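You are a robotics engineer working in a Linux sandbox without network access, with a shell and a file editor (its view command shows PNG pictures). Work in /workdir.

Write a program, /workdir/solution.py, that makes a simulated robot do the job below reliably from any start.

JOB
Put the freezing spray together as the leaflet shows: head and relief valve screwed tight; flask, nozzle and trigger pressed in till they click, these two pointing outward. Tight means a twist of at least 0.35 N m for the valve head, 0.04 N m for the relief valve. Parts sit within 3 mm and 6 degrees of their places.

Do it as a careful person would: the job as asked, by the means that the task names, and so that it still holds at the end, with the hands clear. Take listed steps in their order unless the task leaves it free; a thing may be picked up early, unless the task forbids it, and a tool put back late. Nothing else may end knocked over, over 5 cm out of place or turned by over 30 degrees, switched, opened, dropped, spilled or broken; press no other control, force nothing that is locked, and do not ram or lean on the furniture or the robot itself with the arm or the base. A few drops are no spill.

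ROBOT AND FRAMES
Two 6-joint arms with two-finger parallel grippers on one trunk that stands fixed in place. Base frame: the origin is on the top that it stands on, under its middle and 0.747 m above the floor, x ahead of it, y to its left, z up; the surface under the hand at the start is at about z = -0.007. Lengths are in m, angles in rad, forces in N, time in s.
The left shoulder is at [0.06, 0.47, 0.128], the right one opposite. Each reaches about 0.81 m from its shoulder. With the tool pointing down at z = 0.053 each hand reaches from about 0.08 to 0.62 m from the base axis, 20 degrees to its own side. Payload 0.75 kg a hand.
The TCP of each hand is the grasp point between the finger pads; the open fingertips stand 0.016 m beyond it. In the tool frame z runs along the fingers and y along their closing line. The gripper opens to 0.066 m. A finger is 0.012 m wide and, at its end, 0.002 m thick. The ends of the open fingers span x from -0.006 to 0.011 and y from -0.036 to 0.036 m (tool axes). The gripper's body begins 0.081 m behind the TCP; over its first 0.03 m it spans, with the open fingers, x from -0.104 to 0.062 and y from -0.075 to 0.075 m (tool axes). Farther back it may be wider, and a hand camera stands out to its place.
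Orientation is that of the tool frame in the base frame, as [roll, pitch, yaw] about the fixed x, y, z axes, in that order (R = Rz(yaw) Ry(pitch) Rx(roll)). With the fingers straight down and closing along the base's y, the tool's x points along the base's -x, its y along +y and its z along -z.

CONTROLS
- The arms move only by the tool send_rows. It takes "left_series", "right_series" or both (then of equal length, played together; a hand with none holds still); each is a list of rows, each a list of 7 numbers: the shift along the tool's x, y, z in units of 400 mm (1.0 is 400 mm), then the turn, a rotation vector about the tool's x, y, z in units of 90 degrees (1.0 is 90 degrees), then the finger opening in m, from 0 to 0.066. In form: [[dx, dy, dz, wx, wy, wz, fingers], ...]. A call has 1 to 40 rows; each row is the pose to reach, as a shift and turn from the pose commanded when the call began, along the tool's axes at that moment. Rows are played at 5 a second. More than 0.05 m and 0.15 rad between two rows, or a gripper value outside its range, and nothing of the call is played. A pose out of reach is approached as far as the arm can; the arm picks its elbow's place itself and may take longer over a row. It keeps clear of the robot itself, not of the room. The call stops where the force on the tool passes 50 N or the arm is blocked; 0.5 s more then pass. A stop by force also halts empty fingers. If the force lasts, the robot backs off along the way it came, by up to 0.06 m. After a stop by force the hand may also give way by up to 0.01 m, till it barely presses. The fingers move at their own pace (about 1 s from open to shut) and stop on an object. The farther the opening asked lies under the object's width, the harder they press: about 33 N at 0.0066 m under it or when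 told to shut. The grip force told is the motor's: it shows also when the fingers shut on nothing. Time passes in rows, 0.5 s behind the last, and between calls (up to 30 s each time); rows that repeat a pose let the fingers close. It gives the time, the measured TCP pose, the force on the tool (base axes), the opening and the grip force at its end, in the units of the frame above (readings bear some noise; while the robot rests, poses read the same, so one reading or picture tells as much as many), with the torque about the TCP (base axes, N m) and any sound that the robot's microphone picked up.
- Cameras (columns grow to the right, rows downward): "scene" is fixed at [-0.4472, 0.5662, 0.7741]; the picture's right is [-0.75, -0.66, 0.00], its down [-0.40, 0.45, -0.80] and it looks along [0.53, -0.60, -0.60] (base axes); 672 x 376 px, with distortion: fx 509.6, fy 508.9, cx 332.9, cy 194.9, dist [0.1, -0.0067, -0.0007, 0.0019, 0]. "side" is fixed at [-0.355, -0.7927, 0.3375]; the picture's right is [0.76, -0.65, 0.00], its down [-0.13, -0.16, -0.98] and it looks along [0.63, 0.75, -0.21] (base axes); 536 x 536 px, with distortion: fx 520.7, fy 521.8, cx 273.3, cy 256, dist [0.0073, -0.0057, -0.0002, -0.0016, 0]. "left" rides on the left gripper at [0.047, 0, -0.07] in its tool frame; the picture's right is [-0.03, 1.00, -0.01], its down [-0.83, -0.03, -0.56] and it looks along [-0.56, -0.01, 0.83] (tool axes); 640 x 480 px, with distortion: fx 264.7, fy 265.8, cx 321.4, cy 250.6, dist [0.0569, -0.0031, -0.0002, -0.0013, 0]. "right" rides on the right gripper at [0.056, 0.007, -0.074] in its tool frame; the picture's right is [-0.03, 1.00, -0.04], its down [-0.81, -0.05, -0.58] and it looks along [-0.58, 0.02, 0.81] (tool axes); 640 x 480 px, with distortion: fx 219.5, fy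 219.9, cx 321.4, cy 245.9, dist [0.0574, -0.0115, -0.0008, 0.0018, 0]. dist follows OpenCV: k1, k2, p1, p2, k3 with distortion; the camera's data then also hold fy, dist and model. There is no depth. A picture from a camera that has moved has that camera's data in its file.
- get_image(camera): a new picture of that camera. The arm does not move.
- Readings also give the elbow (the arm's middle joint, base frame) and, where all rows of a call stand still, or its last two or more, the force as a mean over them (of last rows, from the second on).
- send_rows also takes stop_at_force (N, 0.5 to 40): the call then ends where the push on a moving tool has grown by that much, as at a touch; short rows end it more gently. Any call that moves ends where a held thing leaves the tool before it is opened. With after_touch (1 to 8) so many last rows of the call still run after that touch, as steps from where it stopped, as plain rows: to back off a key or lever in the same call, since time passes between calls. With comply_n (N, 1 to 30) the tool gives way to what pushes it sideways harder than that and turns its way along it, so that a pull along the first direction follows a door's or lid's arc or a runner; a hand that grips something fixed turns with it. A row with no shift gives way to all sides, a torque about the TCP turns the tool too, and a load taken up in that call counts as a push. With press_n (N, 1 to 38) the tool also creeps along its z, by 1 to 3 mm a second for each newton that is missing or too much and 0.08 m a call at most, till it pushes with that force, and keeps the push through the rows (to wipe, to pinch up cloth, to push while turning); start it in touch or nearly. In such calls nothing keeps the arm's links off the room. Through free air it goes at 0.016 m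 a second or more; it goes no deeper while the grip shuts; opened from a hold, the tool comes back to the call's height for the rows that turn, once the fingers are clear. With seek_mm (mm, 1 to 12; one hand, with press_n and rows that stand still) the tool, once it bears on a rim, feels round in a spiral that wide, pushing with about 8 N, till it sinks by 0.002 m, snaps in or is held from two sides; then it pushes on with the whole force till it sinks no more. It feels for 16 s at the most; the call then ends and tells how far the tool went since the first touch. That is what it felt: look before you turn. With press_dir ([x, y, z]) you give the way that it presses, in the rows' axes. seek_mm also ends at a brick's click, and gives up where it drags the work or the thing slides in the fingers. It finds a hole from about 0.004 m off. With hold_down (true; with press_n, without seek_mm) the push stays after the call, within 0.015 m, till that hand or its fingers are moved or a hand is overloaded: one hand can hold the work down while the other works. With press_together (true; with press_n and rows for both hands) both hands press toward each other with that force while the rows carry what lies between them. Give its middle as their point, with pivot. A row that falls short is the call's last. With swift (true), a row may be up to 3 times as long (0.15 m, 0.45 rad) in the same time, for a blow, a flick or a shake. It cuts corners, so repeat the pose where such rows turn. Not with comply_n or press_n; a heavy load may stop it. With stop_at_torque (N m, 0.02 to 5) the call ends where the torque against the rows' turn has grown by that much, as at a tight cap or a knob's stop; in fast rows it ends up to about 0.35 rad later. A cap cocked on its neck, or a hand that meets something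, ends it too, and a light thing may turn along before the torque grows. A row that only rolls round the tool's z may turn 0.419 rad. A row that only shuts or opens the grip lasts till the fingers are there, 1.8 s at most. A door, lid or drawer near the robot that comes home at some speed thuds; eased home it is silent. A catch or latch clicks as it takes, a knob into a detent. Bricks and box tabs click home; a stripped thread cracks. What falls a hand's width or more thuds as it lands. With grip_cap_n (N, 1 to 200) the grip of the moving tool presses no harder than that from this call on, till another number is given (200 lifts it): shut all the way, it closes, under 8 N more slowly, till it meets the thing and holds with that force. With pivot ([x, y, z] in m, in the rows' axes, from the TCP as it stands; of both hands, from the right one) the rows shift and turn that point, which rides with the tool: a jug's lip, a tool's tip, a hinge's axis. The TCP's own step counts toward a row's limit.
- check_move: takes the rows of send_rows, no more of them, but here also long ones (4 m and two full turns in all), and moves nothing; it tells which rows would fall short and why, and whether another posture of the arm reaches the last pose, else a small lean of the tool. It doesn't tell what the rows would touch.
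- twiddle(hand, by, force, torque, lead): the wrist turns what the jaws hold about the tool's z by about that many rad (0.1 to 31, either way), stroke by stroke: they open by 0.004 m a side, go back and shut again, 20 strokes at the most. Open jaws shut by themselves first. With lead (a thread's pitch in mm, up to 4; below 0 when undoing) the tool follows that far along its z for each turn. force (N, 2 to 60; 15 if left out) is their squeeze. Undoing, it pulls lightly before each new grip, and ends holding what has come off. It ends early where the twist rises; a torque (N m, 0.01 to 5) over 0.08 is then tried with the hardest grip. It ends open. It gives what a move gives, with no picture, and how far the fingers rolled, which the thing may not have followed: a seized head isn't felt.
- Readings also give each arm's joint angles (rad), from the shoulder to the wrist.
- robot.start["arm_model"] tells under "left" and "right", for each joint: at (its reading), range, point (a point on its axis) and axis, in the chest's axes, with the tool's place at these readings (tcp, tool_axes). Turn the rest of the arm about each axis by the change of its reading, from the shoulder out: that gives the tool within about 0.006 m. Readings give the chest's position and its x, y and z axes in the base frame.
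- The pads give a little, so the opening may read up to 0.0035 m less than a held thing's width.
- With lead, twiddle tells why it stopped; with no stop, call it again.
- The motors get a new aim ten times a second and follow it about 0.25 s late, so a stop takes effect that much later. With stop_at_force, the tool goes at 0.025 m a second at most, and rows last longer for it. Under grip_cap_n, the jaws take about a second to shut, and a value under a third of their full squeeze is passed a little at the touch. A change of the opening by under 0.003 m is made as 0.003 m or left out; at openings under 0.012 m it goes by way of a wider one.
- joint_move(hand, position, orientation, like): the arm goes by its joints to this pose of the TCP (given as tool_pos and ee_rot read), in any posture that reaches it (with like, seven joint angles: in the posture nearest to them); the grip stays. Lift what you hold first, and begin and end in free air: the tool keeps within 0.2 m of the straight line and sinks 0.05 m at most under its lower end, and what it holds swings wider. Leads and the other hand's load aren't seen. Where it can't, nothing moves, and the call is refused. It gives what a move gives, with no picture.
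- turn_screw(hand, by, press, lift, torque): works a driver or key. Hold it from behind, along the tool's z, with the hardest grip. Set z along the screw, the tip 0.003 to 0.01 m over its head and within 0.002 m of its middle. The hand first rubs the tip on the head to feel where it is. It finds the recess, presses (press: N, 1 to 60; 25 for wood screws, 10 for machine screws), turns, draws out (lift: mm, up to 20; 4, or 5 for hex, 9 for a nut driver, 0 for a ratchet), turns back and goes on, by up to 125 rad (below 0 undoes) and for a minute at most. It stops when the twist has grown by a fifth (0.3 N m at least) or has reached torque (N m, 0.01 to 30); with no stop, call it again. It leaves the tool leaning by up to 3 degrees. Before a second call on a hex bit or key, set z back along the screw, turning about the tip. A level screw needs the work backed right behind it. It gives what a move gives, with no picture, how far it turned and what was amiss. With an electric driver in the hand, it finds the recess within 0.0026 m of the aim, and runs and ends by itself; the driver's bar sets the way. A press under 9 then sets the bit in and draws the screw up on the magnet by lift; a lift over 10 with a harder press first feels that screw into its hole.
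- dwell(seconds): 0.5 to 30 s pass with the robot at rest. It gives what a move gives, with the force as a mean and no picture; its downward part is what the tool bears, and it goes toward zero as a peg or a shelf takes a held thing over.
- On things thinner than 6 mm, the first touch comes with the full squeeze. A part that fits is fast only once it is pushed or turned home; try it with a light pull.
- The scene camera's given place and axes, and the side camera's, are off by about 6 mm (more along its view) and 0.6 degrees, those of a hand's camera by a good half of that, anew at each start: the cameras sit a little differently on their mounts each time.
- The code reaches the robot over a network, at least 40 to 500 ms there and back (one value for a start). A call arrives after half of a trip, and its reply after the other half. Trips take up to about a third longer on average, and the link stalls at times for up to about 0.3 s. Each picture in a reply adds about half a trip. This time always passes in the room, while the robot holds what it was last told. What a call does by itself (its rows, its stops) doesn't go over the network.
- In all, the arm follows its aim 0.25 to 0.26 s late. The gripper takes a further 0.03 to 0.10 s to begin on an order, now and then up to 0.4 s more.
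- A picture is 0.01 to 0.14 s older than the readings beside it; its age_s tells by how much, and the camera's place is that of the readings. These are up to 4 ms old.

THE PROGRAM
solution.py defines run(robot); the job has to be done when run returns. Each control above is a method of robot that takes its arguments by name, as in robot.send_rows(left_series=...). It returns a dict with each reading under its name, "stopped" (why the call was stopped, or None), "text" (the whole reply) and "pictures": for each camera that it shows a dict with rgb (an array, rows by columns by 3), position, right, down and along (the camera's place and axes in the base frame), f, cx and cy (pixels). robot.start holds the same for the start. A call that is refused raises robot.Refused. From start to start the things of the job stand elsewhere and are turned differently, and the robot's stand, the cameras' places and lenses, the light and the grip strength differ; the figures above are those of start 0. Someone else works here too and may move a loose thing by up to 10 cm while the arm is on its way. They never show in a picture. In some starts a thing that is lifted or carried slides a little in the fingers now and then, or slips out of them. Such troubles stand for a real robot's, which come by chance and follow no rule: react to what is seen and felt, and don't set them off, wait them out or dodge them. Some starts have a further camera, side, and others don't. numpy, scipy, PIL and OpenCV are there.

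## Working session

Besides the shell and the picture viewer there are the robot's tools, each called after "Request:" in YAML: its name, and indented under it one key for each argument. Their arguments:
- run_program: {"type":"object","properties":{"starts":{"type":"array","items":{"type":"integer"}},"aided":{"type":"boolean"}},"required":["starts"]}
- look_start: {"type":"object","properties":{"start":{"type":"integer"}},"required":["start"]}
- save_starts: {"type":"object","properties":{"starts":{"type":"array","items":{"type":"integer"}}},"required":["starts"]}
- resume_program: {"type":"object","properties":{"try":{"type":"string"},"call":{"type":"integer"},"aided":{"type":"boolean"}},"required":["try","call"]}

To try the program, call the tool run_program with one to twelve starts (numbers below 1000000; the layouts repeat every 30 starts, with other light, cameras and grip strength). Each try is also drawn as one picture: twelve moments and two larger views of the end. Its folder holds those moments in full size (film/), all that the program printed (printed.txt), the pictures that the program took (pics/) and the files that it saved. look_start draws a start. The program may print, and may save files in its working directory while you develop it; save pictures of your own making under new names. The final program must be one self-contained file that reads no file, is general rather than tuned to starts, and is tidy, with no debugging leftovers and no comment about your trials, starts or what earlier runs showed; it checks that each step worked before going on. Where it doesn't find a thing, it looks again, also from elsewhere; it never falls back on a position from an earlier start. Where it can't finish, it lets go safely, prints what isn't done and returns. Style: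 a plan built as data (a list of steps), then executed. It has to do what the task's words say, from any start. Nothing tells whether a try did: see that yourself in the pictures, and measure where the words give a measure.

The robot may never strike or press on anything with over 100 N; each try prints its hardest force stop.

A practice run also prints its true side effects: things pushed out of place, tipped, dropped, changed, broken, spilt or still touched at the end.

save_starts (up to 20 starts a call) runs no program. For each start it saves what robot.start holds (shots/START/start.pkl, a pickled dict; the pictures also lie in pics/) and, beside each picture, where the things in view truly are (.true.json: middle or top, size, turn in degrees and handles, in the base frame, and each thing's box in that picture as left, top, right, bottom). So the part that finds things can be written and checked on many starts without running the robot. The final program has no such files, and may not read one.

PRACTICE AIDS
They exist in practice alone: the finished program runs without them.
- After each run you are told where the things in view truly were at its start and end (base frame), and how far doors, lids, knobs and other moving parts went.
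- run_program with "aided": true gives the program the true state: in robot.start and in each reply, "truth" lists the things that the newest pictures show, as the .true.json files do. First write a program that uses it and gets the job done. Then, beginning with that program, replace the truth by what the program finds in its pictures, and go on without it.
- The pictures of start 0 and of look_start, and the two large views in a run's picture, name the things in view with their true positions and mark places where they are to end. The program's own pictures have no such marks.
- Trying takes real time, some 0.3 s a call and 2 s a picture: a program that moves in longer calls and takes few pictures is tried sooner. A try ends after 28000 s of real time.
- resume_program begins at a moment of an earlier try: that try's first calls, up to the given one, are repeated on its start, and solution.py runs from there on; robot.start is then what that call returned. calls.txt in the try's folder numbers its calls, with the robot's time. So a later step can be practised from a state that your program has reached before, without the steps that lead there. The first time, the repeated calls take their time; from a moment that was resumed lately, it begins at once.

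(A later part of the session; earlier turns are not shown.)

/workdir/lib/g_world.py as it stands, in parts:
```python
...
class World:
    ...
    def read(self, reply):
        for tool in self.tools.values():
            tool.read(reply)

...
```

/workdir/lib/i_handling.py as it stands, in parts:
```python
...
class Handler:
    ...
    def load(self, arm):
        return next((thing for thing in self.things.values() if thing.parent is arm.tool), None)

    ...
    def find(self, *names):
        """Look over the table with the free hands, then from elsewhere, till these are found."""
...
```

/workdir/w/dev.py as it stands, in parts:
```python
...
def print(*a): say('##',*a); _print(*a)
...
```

View /workdir/w/a.png

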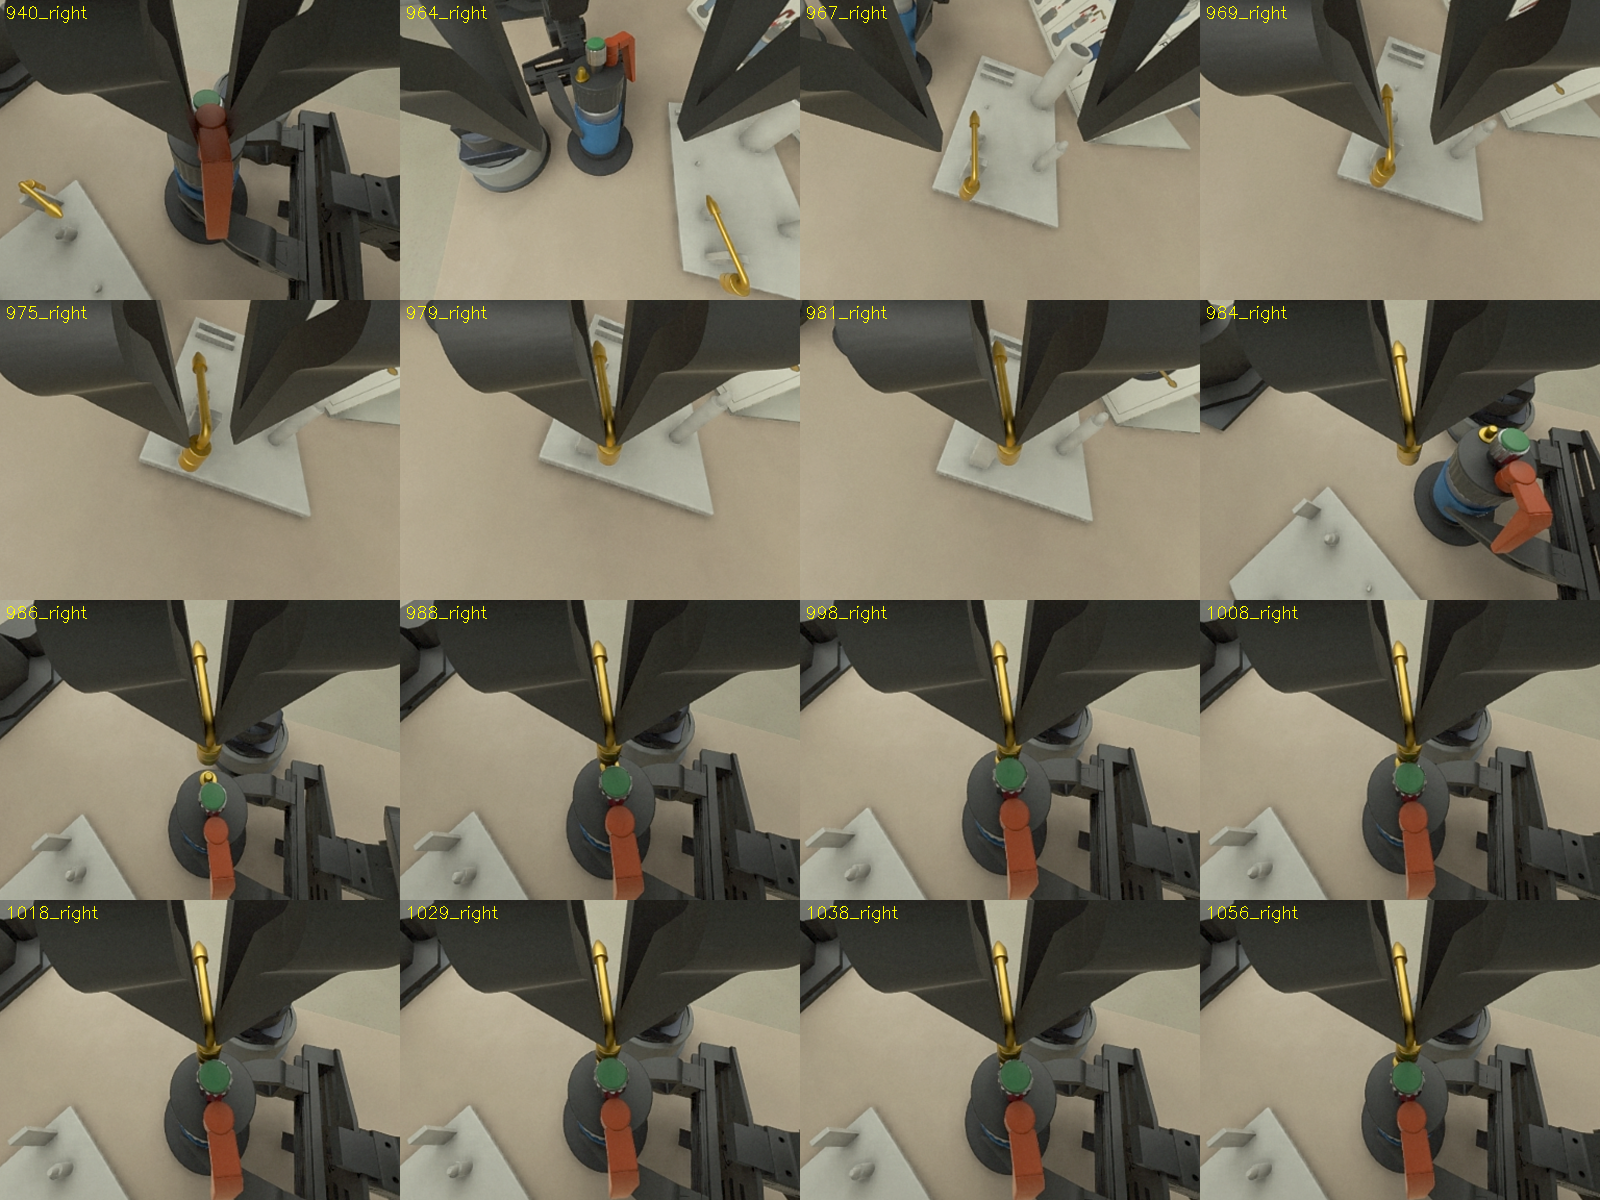

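View /workdir/w/b.png

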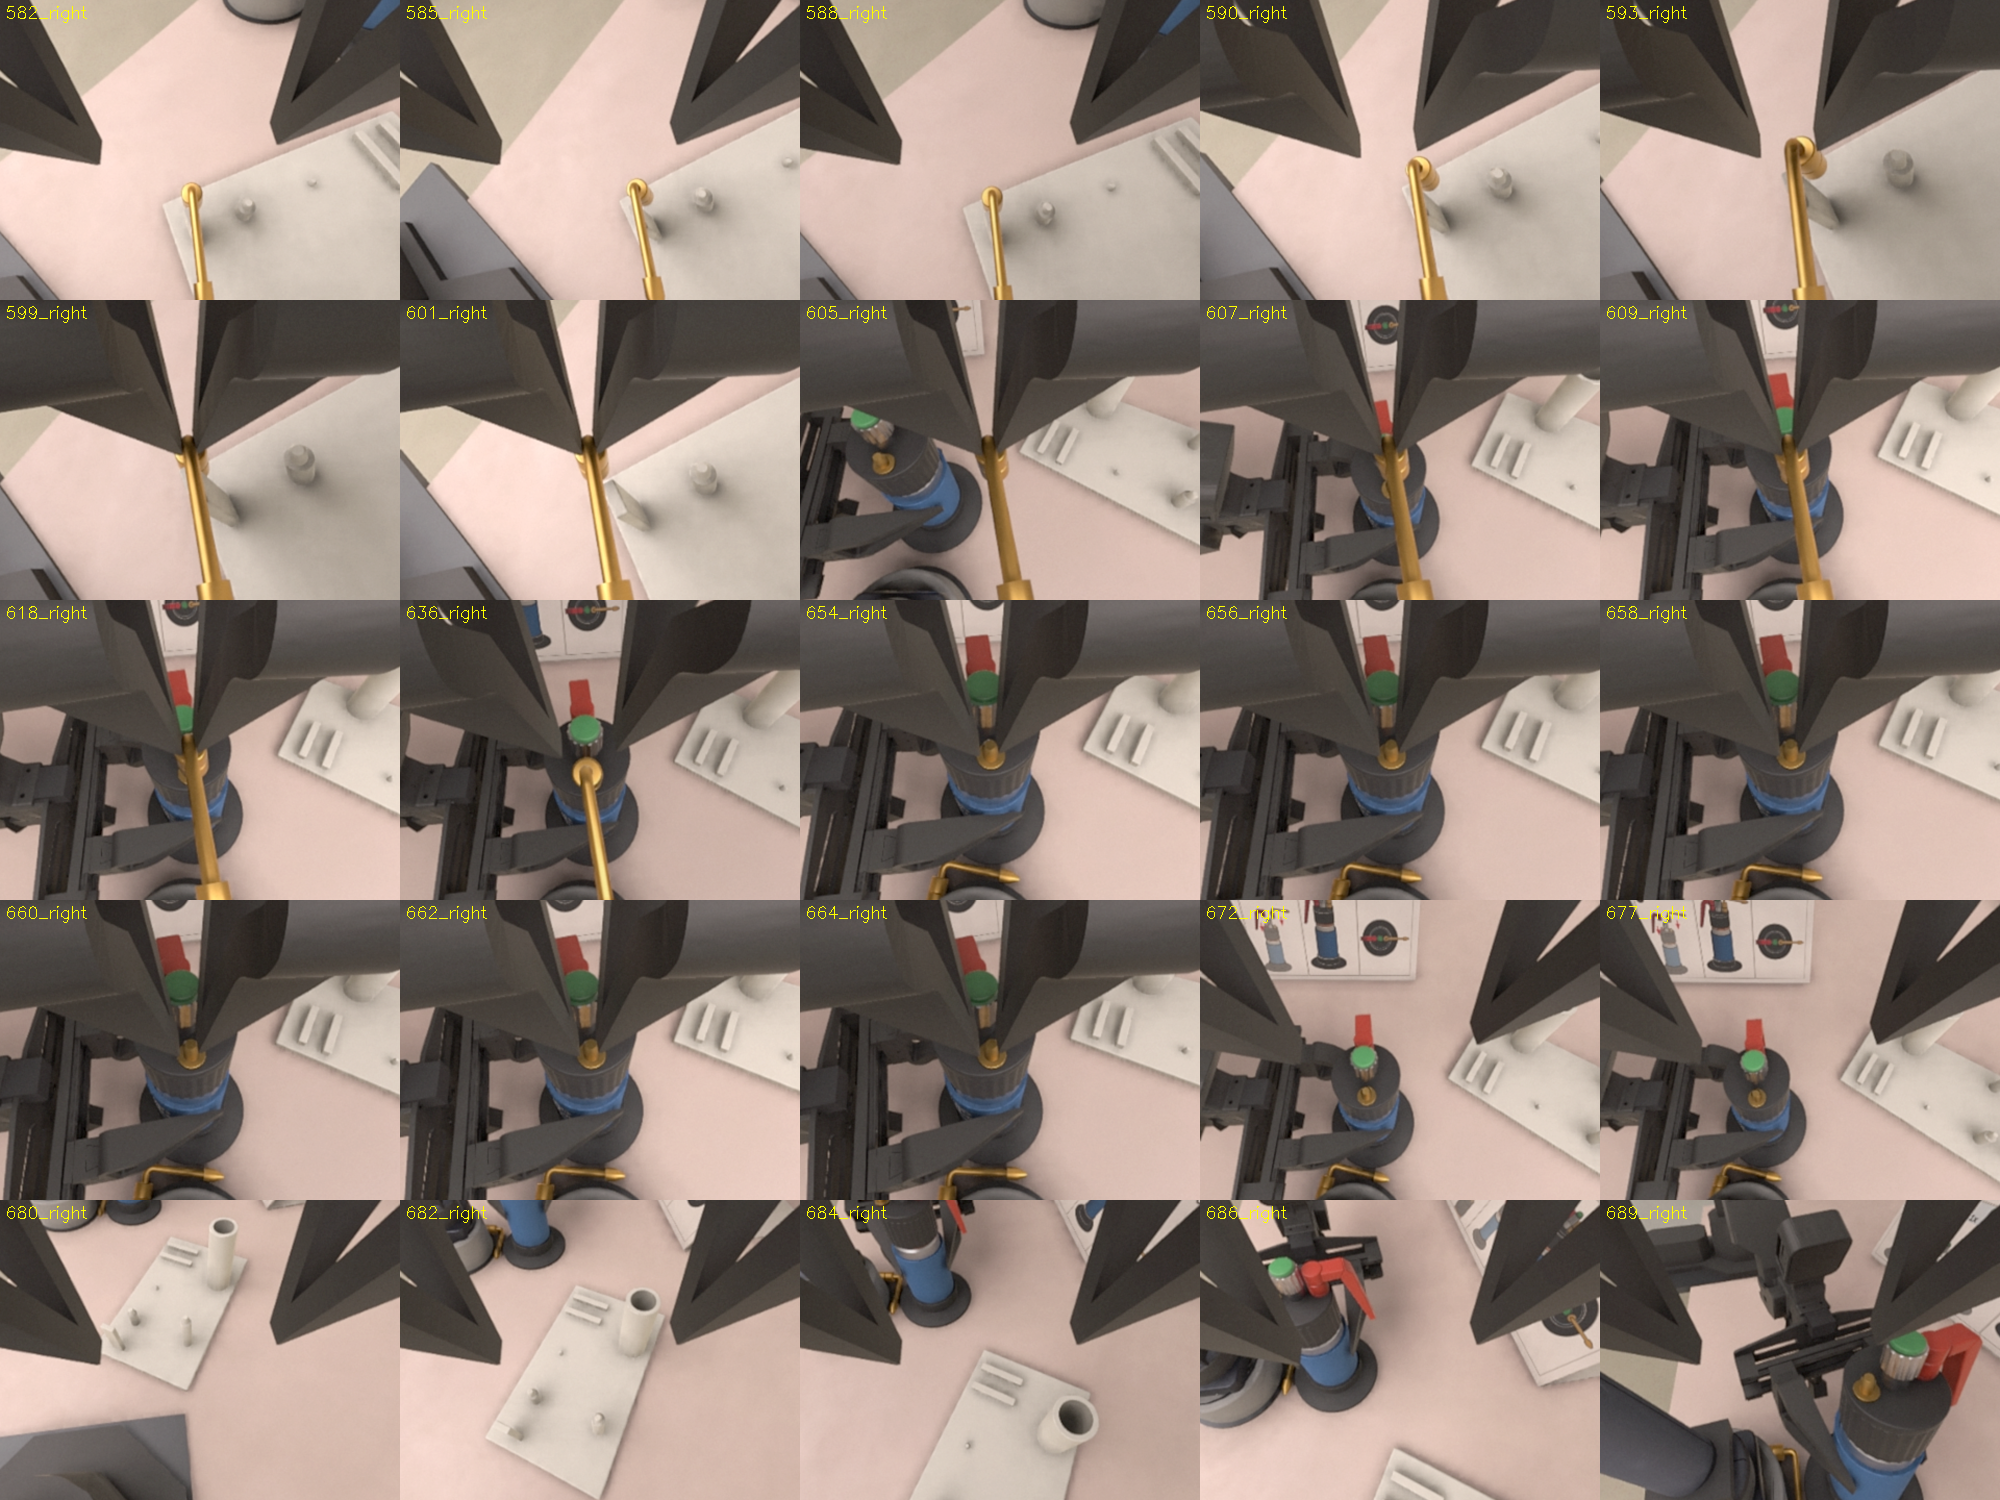

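View /workdir/w/c.png

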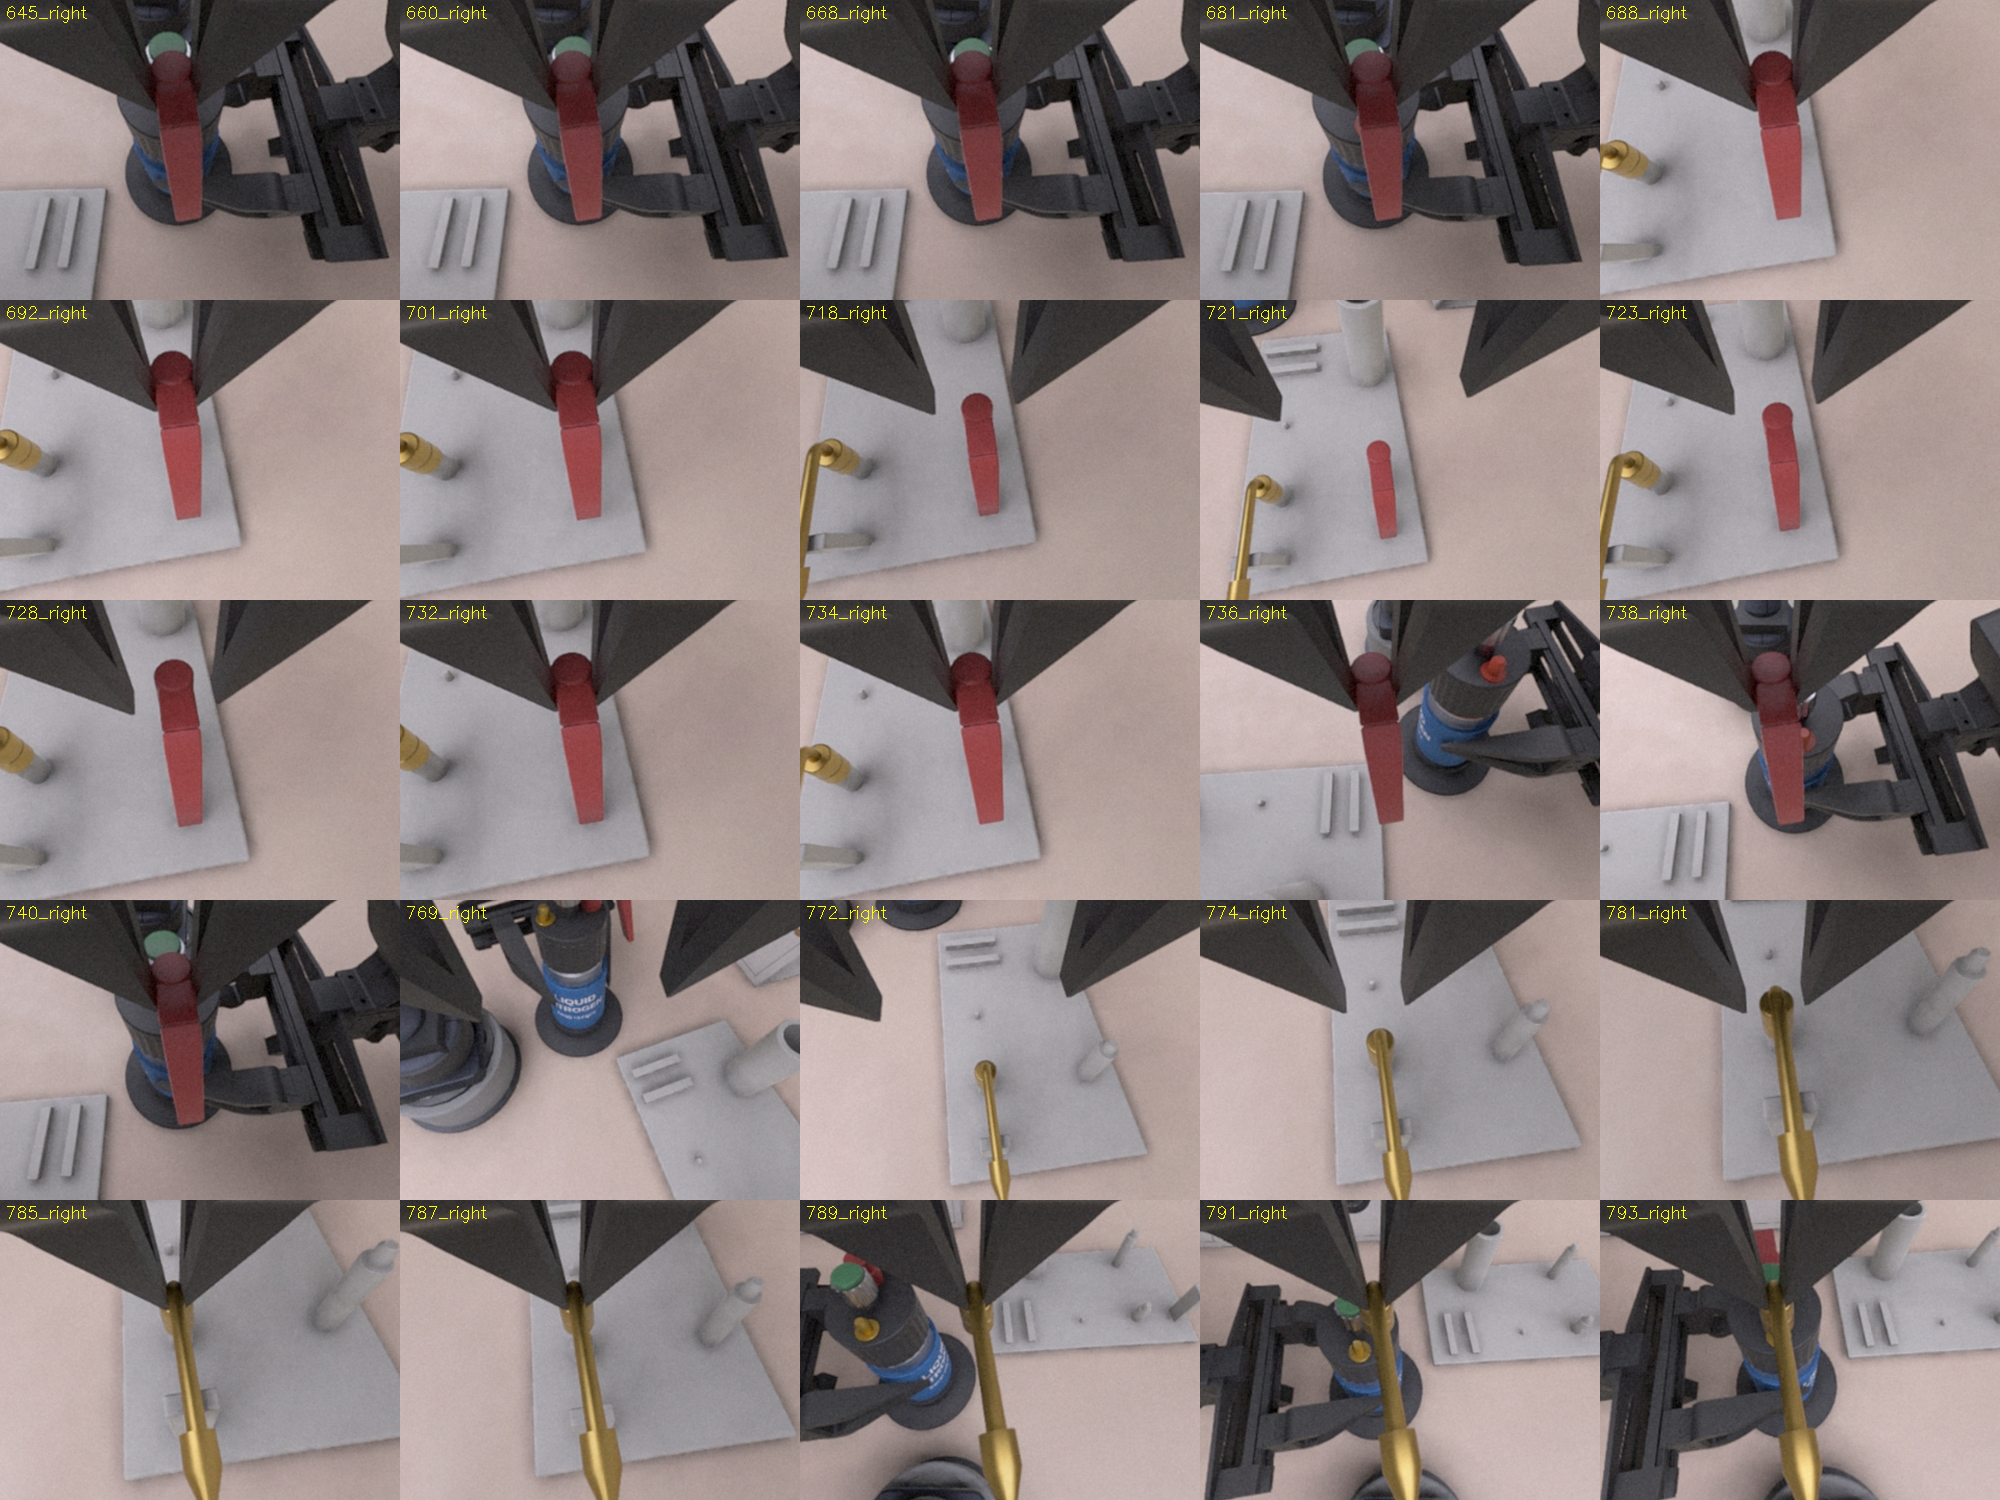

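```bash
cd /workdir && cat > w/fe.py <<'E'
import glob,os,json,re,numpy as np
for p in sorted(glob.glob('/workdir/runs/097*')):
    F=sorted(glob.glob(p+'/pics/*.json'),key=lambda f:int(os.path.basename(f).split('_')[0]))[-62:]
    print(p[-3:],' '.join(f"{json.load(open(f))['position'][2]*1000:.0f}" for f in F))
for p in sorted(glob.glob('/workdir/runs/09[256]*/log.txt')):
    t=open(p).read(); i=t.find('== 15 ')
    if i<0: continue
    print(p[-20:-8],' '.join(l.replace('sink left ','').replace(' False','').replace('== ','|')[:9] for l in t[i:].split('\n') if l.startswith(('sink left','== 15','== 16'))))
E
python w/fe.py; python - <<'E'
import cv2,numpy as np
T=[]
for r,n in [(343,605),(343,607),(343,609),(343,618),(343,636),(343,654),(356,986),(356,988),(356,998),(356,1008),(356,1018),(356,1029)]:
    im=cv2.imread(f'/workdir/runs/097_start{r}/pics/{n}_right.png')[::-1,::-1]
    im=cv2.resize((255*(im[235:335,265:365]/255)**.7).astype(np.uint8),(450,450),interpolation=cv2.INTER_CUBIC); cv2.putText(im,f'{r} {n}',(5,18),0,.55,(0,255,255),1); T.append(im)
cv2.imwrite('/workdir/w/a.png',np.vstack([np.hstack(T[i:i+4]) for i in(0,4,8)]))
E
cat w/replay.py | cut -c1-240; cat w/dry.py | cut -c1-240
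```

```text
330 212 213 211 211 211 212 259 256 258 256 176 137 108 106 129 272 278 265 252 254 254 252 252 252 251 251 252 252 250 250 250 248 249 274 275 245 213 209 211 273 214 176 146 143 166 262 280 251 276 207 166 136 133 157 282 302 275 284 267 245 212 285
337 203 203 247 251 246 250 256 238 206 250 248 244 249 178 140 110 106 126 262 260 252 239 242 242 241 242 240 239 238 238 238 239 240 237 262 261 235 207 204 259 218 179 148 145 168 256 274 249 268 210 170 139 136 159 276 297 272 278 259 239 210 276
339 258 265 250 238 240 237 237 238 238 236 236 236 237 237 233 235 235 236 237 262 260 234 202 199 200 256 256 216 175 145 143 165 261 280 254 254 256 254 257 258 256 168 158 156 177 218 178 146 143 166 259 277 253 267 208 166 135 132 154 269 286 262
341 107 130 266 271 260 247 248 246 246 247 246 246 246 245 245 246 245 270 270 243 210 210 263 218 177 146 145 169 262 279 255 272 208 165 137 133 158 276 294 269 266 267 270 270 261 261 154 149 167 208 167 137 135 158 284 303 278 283 265 244 212 280
343 272 262 246 248 248 247 247 247 246 246 246 246 244 247 245 274 275 242 211 265 267 217 177 148 145 168 260 277 252 273 206 208 208 168 139 136 159 283 302 275 272 279 246 246 246 246 246 246 322 330 289 289 290 292 255 170 253 166 252 166 252 165
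345 207 206 208 253 251 245 251 175 136 104 102 125 269 272 260 251 247 249 246 248 248 248 248 246 247 246 245 245 245 245 246 272 276 243 211 208 207 207 270 268 212 172 141 139 161 254 273 248 266 203 162 132 129 153 279 297 269 274 264 241 208 276
347 246 216 259 256 256 260 179 142 110 108 129 271 275 258 254 255 254 245 251 251 252 252 252 252 252 252 251 251 251 251 251 251 250 275 277 244 215 212 211 271 222 182 152 148 170 268 285 261 279 211 171 140 136 159 282 300 273 287 267 244 214 285
353 240 244 246 248 230 204 245 237 241 244 248 231 203 242 239 243 245 176 138 106 103 125 255 260 251 236 237 233 234 234 236 236 236 236 234 236 233 234 233 259 212 174 143 141 163 255 273 249 263 202 163 132 128 150 268 286 263 272 251 231 202 273
356 245 242 248 249 251 236 205 246 239 242 246 174 135 105 101 122 256 263 254 239 237 238 237 240 237 236 239 238 238 238 237 237 238 237 234 238 239 263 264 213 175 144 140 164 256 275 252 267 201 164 132 129 152 280 296 271 266 270 265 266 266 269
359 214 211 211 209 210 210 211 253 252 254 254 261 244 214 255 253 252 252 178 139 109 106 129 270 272 262 248 248 247 247 248 247 247 247 248 248 248 248 271 271 218 179 148 145 170 262 282 259 275 210 168 138 134 158 283 298 273 285 265 245 215 283
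092_start213 |15 mount 2.9 |16 mount 5.4
092_start214 |15 mount 2.1 |16 mount 4.2
092_start216 |15 mount 1.5 |16 mount 4.1
092_start219 |15 mount -1.5 |16 mount 4.3
092_start229 |15 mount 0.8 True |16 mount 5.7
092_start239 |15 mount 17.5 17.8 18.0 18.6 18.9 18.7 |15 mount 28.0 17.8 18.1 14.6 18.1 15.1 |15 mount 15.0 15.3 16.0 15.5 16.9 14.2 |15 mount 13.1 11.9 11.7 11.4 11.2 11.2 11.0
095_start252 |15 mount 0.6 True |16 mount 5.5
095_start280 |15 mount 16.2 1.9 |16 mount 6.5
095_start283 |15 mount -1.2 |16 mount 5.3 5.0
095_start284 |15 mount 10.4 11.4 8.9 8.4 10.1 11.1 |15 mount -0.4 23.7 4.3 |16 mount 5.1 5.5
095_start285 |15 mount 2.2 |16 mount 4.9 4.4 |16 mount 4.6
095_start287 |15 mount 0.7 True |16 mount 3.9
095_start288 |15 mount -0.1 True |16 mount 2.6
095_start291 |15 mount 2.7 |16 mount 0.3 True
095_start292 |15 mount 11.9 16.5 17.4 14.9 18.4 16.7 |15 mount 0.3 3.2 |16 mount 3.7
095_start296 |15 mount 2.3 |16 mount |16 mount |16 mount |16 mount |16 mount |16 mount
096_start302 |15 mount 1.3 |16 mount 6.1
096_start307 |15 mount 1.7 |16 mount 6.2
096_start311 |15 mount 4.1 |16 mount
096_start319 |15 mount 2.4 |16 mount 1.8
096_start323 |15 mount 24.7 8.3 9.4 9.3 7.4 7.1 |15 mount -1.2 1.9 |16 mount 5.7 5.0 |16 mount 7.4 6.8 6.1
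096_start324 |15 mount 2.5 |16 mount 7.9 -0.3 True
096_start325 |15 mount -2.1 True |16 mount 5.5
096_start327 |15 mount 6.6 4.0 |16 mount 3.7
096_start328 |15 mount 11.7 1.9 |16 mount -0.5 True
# replay(run, step, lib): job restored at a checkpoint with a robot that gives the logged replies
import glob,pickle,sys,os
def replay(run,step,lib='lib'):
    os.makedirs('/tmp/rp',exist_ok=True); os.chdir('/tmp/rp'); [os.remove(f) for f in glob.glob('*.pkl')]
    G={'__name__':'builtins'}
    for f in sorted(glob.glob(f'/workdir/{lib}/*.py'))+['/workdir/w/dev.py']: exec(compile(open(f).read(),f,'exec'),G)
    d='/workdir/runs/'+run; L=pickle.load(open(d+'/log.pkl','rb')); cv2=G['cv2']
    F={c:sorted(glob.glob(f'{d}/pics/*_{c}.png'),key=lambda f:int(os.path.basename(f).split('_')[0])) for c in('left','right','scene','side')}
    for r in L:
        for c,p in r.get('pictures',{}).items(): p['file']=F[c].pop(0) if F[c] else None
    class R:
        Refused=KeyError; start=L[0]; i=pickle.load(open(f'{d}/ck_{step}.pkl','rb'))['call']
        def __getattr__(s,name):
            def f(**kw):
                if name=='joint_move'!=L[s.i+1]['call']: raise KeyError('refused')
                s.i+=1; r=L[s.i]; assert r['call']==name,(s.i,name,r['call'])
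                return dict(r,pictures={c:dict(p,rgb=cv2.imread(p['file'])[...,::-1]) for c,p in r['pictures'].items()}) if name=='get_image' else r
            return f
    r=R(); return G,G['restore'](G['Spy'](r),run,step),r,L
import sys; sys.path.insert(0,'/workdir/w')
from replay import *
import traceback
def dry(run,step):
    G,j,r,L=replay(run,step); globals().update({k:v for k,v in G.items() if k[0]!='_' and k not in('print','run')})
    def call(control,**kw):
        for a in j.arms:
            if kw.get('hand')==a.side: q=np.delete(kw['like'],2)
            elif a.side+'_series' in kw:
                q=a.aim; P=a.tool.linkage.forward(q)[0]
                for row in kw[a.side+'_series']:
                    q=a.tool.linkage.solve(P@frame(np.array(row[:3])*.4,rot(np.array(row[3:6])*np.pi/2)),q); assert q is not None
            else: continue
            q=2*q-a.aim_for(q,q-a.aim); P=a.tool.linkage.forward(q)[0]; j.reply=dict(j.reply); j.n+=1
            j.reply.update({a.side+'_joint angles':np.insert(q,2,0),a.side+'_tool_pos':P[:3,3],a.side+'_ee_rot':Rotation.from_matrix(P[:3,:3]).as_euler('xyz'),a.side+'_opening':a.fingers or j.width(j.cur),'stopped':None,'text':''})
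        j.world.read(j.reply); return j.reply
    j.n=0; j.call=call; j.look=lambda a,*N:dict.fromkeys(N,.4); j.check_hold=lambda a,n,*N:dict.fromkeys(N,.4); j.review=lambda *a:True
    return j
if __name__=='__main__':
  import numpy; rng=numpy.random.default_rng(0)
  for name,step in(('tube',6),('trigger',12),('nozzle',13),('valve',10)):
    for k in range(3):
        j=dry('078_start138',step); t=j.things[name]; j.cur=name; a=j.worker
        t.put(j.world.table,frame([rng.uniform(.22,.3),rng.uniform(-.25,0),.008],rot(Z*rng.uniform(0,7))@rot(X*(-1)**k*np.pi/2)),spread(1,1))
        g=j.grasp(a,name); P=j.perch(a,name,g).pose@g; q=a.tool.joints_for(P)
        print(name,f'swing {a.swing(t.pose@g)/DEG:.0f} ',None if q is None else q/DEG,end=' ')
        try: j.fetch(name); print('ok',j.n)
        except Exception as e: print('FAIL',j.n,[f'{f.name}:{f.lineno}' for f in traceback.extract_tb(e.__traceback__)][1:],e)
```

View /workdir/w/a.png

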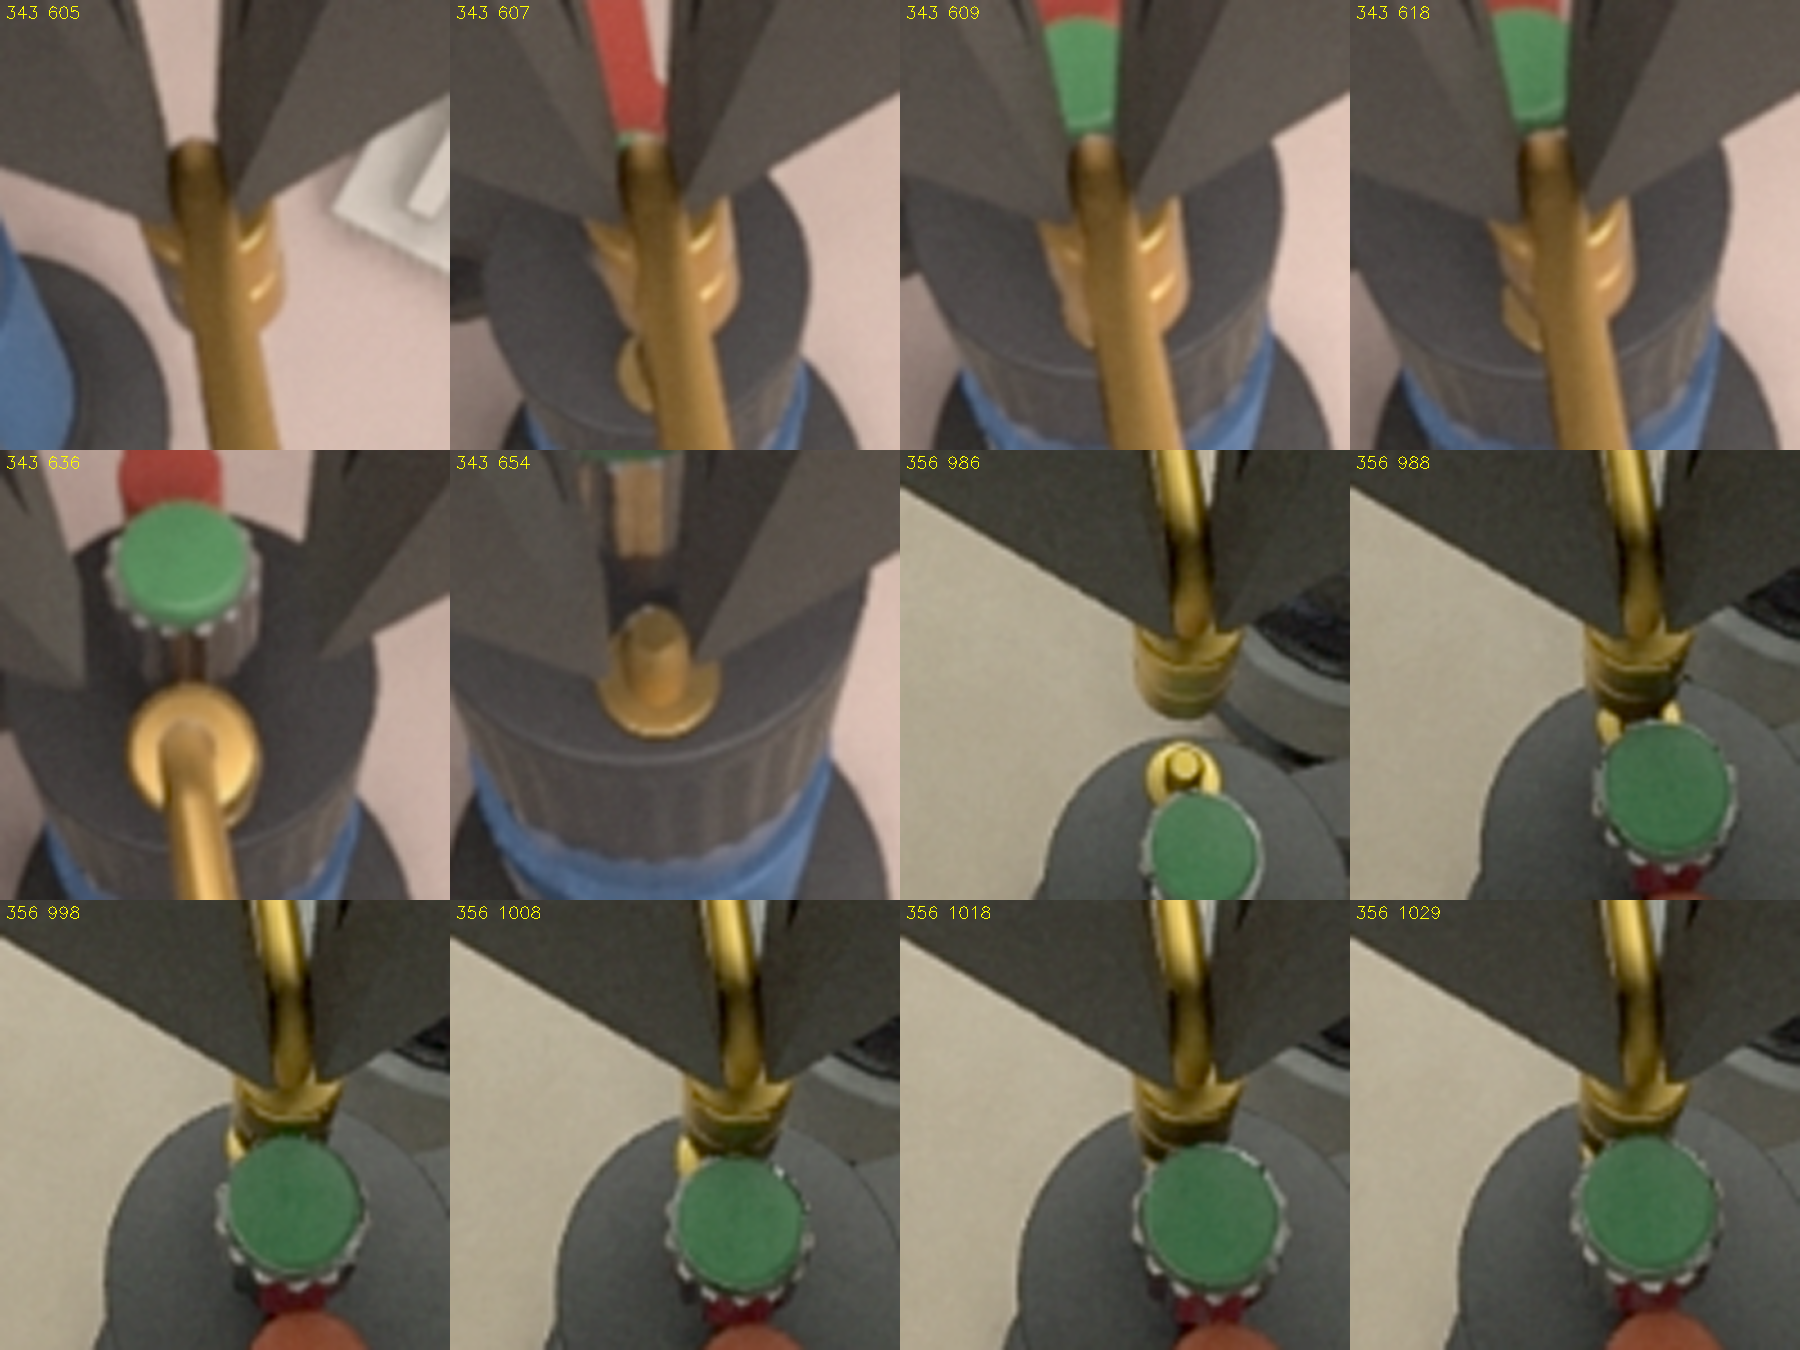

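```bash
cd /workdir && python - <<'E'
import cv2,numpy as np,glob,os
T=[]
def F(r): return sorted(glob.glob(f'/workdir/runs/097_start{r}/pics/*.png'),key=lambda f:int(os.path.basename(f).split('_')[0]))
for f in F(339)[-32:-21]+[F(339)[i] for i in(-21,-14,-11,-10)]+F(341)[-28:-13]:
    im=cv2.imread(f)[::-1,::-1]
    im=cv2.resize((255*(im[200:380,230:410]/255)**.7).astype(np.uint8),(330,330),interpolation=cv2.INTER_CUBIC); cv2.putText(im,f[-24:-10],(5,18),0,.55,(0,255,255),1); T.append(im)
cv2.imwrite('/workdir/w/a.png',np.vstack([np.hstack(T[i:i+6]) for i in range(0,30,6)]))
E
sed -n 48,58p lib/c_shapes.py; n=$(grep -n "== 16 mount" runs/095_start296/log.txt | head -1 | cut -d: -f1); tail -n +$n runs/095_start296/log.txt | grep -v "^    fit" | head -30 | cut -c1-190; grep -n "def joints_for" -B1 -A22 lib/e_belief.py; grep -n "def solve" -A22 lib/e_belief.py; cat w/t3.py
```

```text
    "stand": Shape(
        box("white", (-110, 110), (-65, 65), (0, 8)),
        rod("white", 15.9, 7, 104.3, (-50.3, 40, 0)),
        rod("white", 6, 7, 30, (55.3, -35.1, 0)), rod("white", 6, 7, 58, (55.3, 40, 0)),
        box("white", (92.7, 98.2), (-43.2, -27), (7, 59.8)),
        *(box("white", (x - 3.8, x + 3.8), (-56.8, -7.6), (7, 15.9)) for x in (-86.8, -62.6))),
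}
OVAL_RINGS = [Shape(*SHAPES["ring"].solids, stretch=(1 + 0.8 * share, 1 - share, 1))
              for share in (0.1, 0.15, 0.2, 0.25)]

# The stretch by which a part is taken once it has fallen over: its middle, its line, its width.
== 16 mount nozzle call 695 real 3338 k 0.956
## Setback (press the nozzle on, pointing outward): the right arm does not reach
== None recover call 695 real 3338 k 0.956
  696 t1246.1  {left: 3} [119.6 -18.8  61. ] F [-0.3, 1.5, 10.8] T [0.15, 0.04, 0.05] op48.1 g29.0
  697 t1247.9  {right: 4, grip_cap_n: 200} [117.3 -98.3 195.3] F [0.6, -0.9, -2.9] T [0.38, 0.07, 0.04] op66.1 g0.0
  698 t1250.1  {right: 6} [117.5 -98.9 203.3] F [-0.9, -6.3, -9.3] T [0.43, -0.04, 0.02] op66.1 g0.1
== 16 mount nozzle call 698 real 3361 k 0.956
## Setback (press the nozzle on, pointing outward): the right arm does not reach
== None recover call 698 real 3361 k 0.956
  699 t1251.8  {left: 3} [119.6 -19.1  63.1] F [-1.2, 8.9, 13.8] T [0.49, 0.08, 0.05] op48.1 g28.9
  700 t1253.5  {right: 4, grip_cap_n: 200} [117.7 -99.  203.4] F [1.0, 2.3, 1.0] T [-0.01, 0.09, -0.03] op66.1 g0.1
  701 t1255.7  {right: 6} [117.6 -99.5 212. ] F [-0.4, -9.2, -8.2] T [0.45, 0.07, 0.01] op66.1 g0.1
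== 16 mount nozzle call 701 real 3384 k 0.956
## Setback (press the nozzle on, pointing outward): the right arm does not reach
== None recover call 701 real 3384 k 0.956
  702 t1257.4  {left: 3} [119.6 -19.1  63.4] F [-0.9, 5.1, 6.4] T [-0.45, -0.03, 0.03] op48.1 g29.1
  703 t1259.2  {right: 4, grip_cap_n: 200} [117.8 -99.5 212.1] F [-0.3, 0.2, 0.1] T [0.06, 0.08, 0.02] op66.1 g0.1
  704 t1261.3  {right: 6} [ 117.6 -100.5  221.6] F [-0.5, -8.7, -9.7] T [0.47, 0.03, 0.01] op66.1 g0.1
== 16 mount nozzle call 704 real 3400 k 0.956
## Setback (press the nozzle on, pointing outward): the right arm does not reach
== None recover call 704 real 3400 k 0.956
  705 t1263.1  {left: 3} [119.6 -19.1  63.3] F [0.0, 5.5, 6.3] T [-0.46, -0.07, 0.02] op48.1 g28.9
  706 t1264.9  {right: 4, grip_cap_n: 200} [ 117.8 -100.5  221.6] F [2.3, 5.0, 2.2] T [-0.01, 0.07, -0.03] op66.1 g0.0
  707 t1267.1  {right: 6} [ 117.5 -101.1  231.4] F [-0.7, -10.7, -9.2] T [0.5, 0.03, 0.06] op66.1 g0.0
== 16 mount nozzle call 707 real 3417 k 0.956
## Setback (press the nozzle on, pointing outward): the right arm does not reach
== None recover call 707 real 3417 k 0.956
  708 t1268.9  {left: 3} [119.6 -19.1  63.3] F [-1.3, 6.4, 6.1] T [-0.42, -0.01, 0.01] op48.1 g28.9
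  709 t1270.7  {right: 4, grip_cap_n: 200} [ 117.5 -101.1  231.4] F [0.2, -1.5, -2.9] T [0.05, 0.09, -0.02] op66.1 g0.0
  710 t1272.9  {right: 6} [ 117.5 -101.4  240.7] F [-1.9, -13.4, -5.8] T [0.26, -0.15, -0.03] op66.1 g0.1
161-
162:    def joints_for(self, goal):
163-        """The joint readings at which the hand truly is at the goal; None if out of reach."""
164-        goal = nudged(inverse(self.parent.pose) @ goal, -self.belief.mean[self.slots])
165-        ahead = bearing(goal[:3, 3] - 0.2 * goal[:3, 2])
166-        sense, tilt = self.linkage.axes[0, 2], np.arctan2(norm(goal[:2, 2]), -goal[2, 2])
167-        turn = pointing(ahead, tilt).T @ goal[:3, :3]
168-        roll = np.arctan2(turn[1, 0] - turn[0, 1], turn[0, 0] + turn[1, 1])
169-        guess = np.array([sense * ahead, 0, 1.6 + 0.7 * tilt, 0, 1.5 - 1.7 * tilt, sense * roll])
170-        joints = self.linkage.solve(shifted(goal, self.shoulder) @ inverse(self.rounding), guess)
171-        if joints is None:
172-            return None
173-        errors = self.error_model(self.linkage.forward(joints)[1])
174-        return joints - errors @ self.belief.mean[self.errors]
175-
176-    def body(self, pose=None, opening=None):
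177-        opening = self.opening if opening is None else opening
178-        return Body(gripper_shape(round(opening / MM, 1)), self.pose if pose is None else pose)
106:    def solve(self, goal, joints):
107-        """The joint angles near the given ones that reach the goal; None if there are none."""
108-        for _ in range(40):
109-            pose, slopes = self.forward(joints)
110-            miss = twist_between(pose, goal)
111-            if norm(miss) < 1e-6:
112-                inside = (joints > self.limits[:, 0] + 0.03) & (joints < self.limits[:, 1] - 0.03)
113-                return joints if inside.all() else None
114-            step = np.linalg.solve(slopes.T @ slopes + 1e-5 * np.eye(6), slopes.T @ miss)
115-            joints = wrap(joints + step * min(1, 0.4 / abs(step).max()))
116-        return None
117-
118-
119-class Tool(Node):
120-    """Where a hand truly is: its reading, corrected for the errors of the arm."""
121-
122-    DRIFT = spread(0.7, 0.17)
123-
124-    def __init__(self, belief, side, start):
125-        self.side = side
126-        self.linkage = Linkage(start["arm_model"][side], start["chest position"])
127-        self.shoulder = self.linkage.points[0]
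128-        mount = Node(belief, None, frame(self.shoulder), spread(8, 0.4))
# dry pick and place of trigger and nozzle as they lie in each layout
import sys; sys.path.insert(0,'/workdir/w')
import dry2, dry as D, numpy as np, pickle
P=pickle.load(open('/workdir/w/pegs30.pkl','rb'))
for s in map(int,sys.argv[1:]):
  for trial in range(2):
    j=dry2.job(14,('095_start296','092_start213')[trial]); a=j.worker; DEG=D.DEG; j.sight_pegs=lambda:0; j.renew_hold=lambda:0
    for n,p in P[s].items(): j.things[n].put(j.world.table,p,D.spread(1,1))
    h=lambda:f'{a.swing(a.pose)/DEG:.0f}/{a.tool.joints[5]/DEG:.0f}'; o=[]
    try:
        j.cur='head'; j.face()
        for n in('trigger','nozzle'):
            j.cur=n; j.take(n); o.append(h()); j.place(a,n); o.append(h()); j.let_go(a,n); j.mounted.append(n)
    except Exception as e: o.append('FAIL '+repr(e))
    print(s,*o)
```

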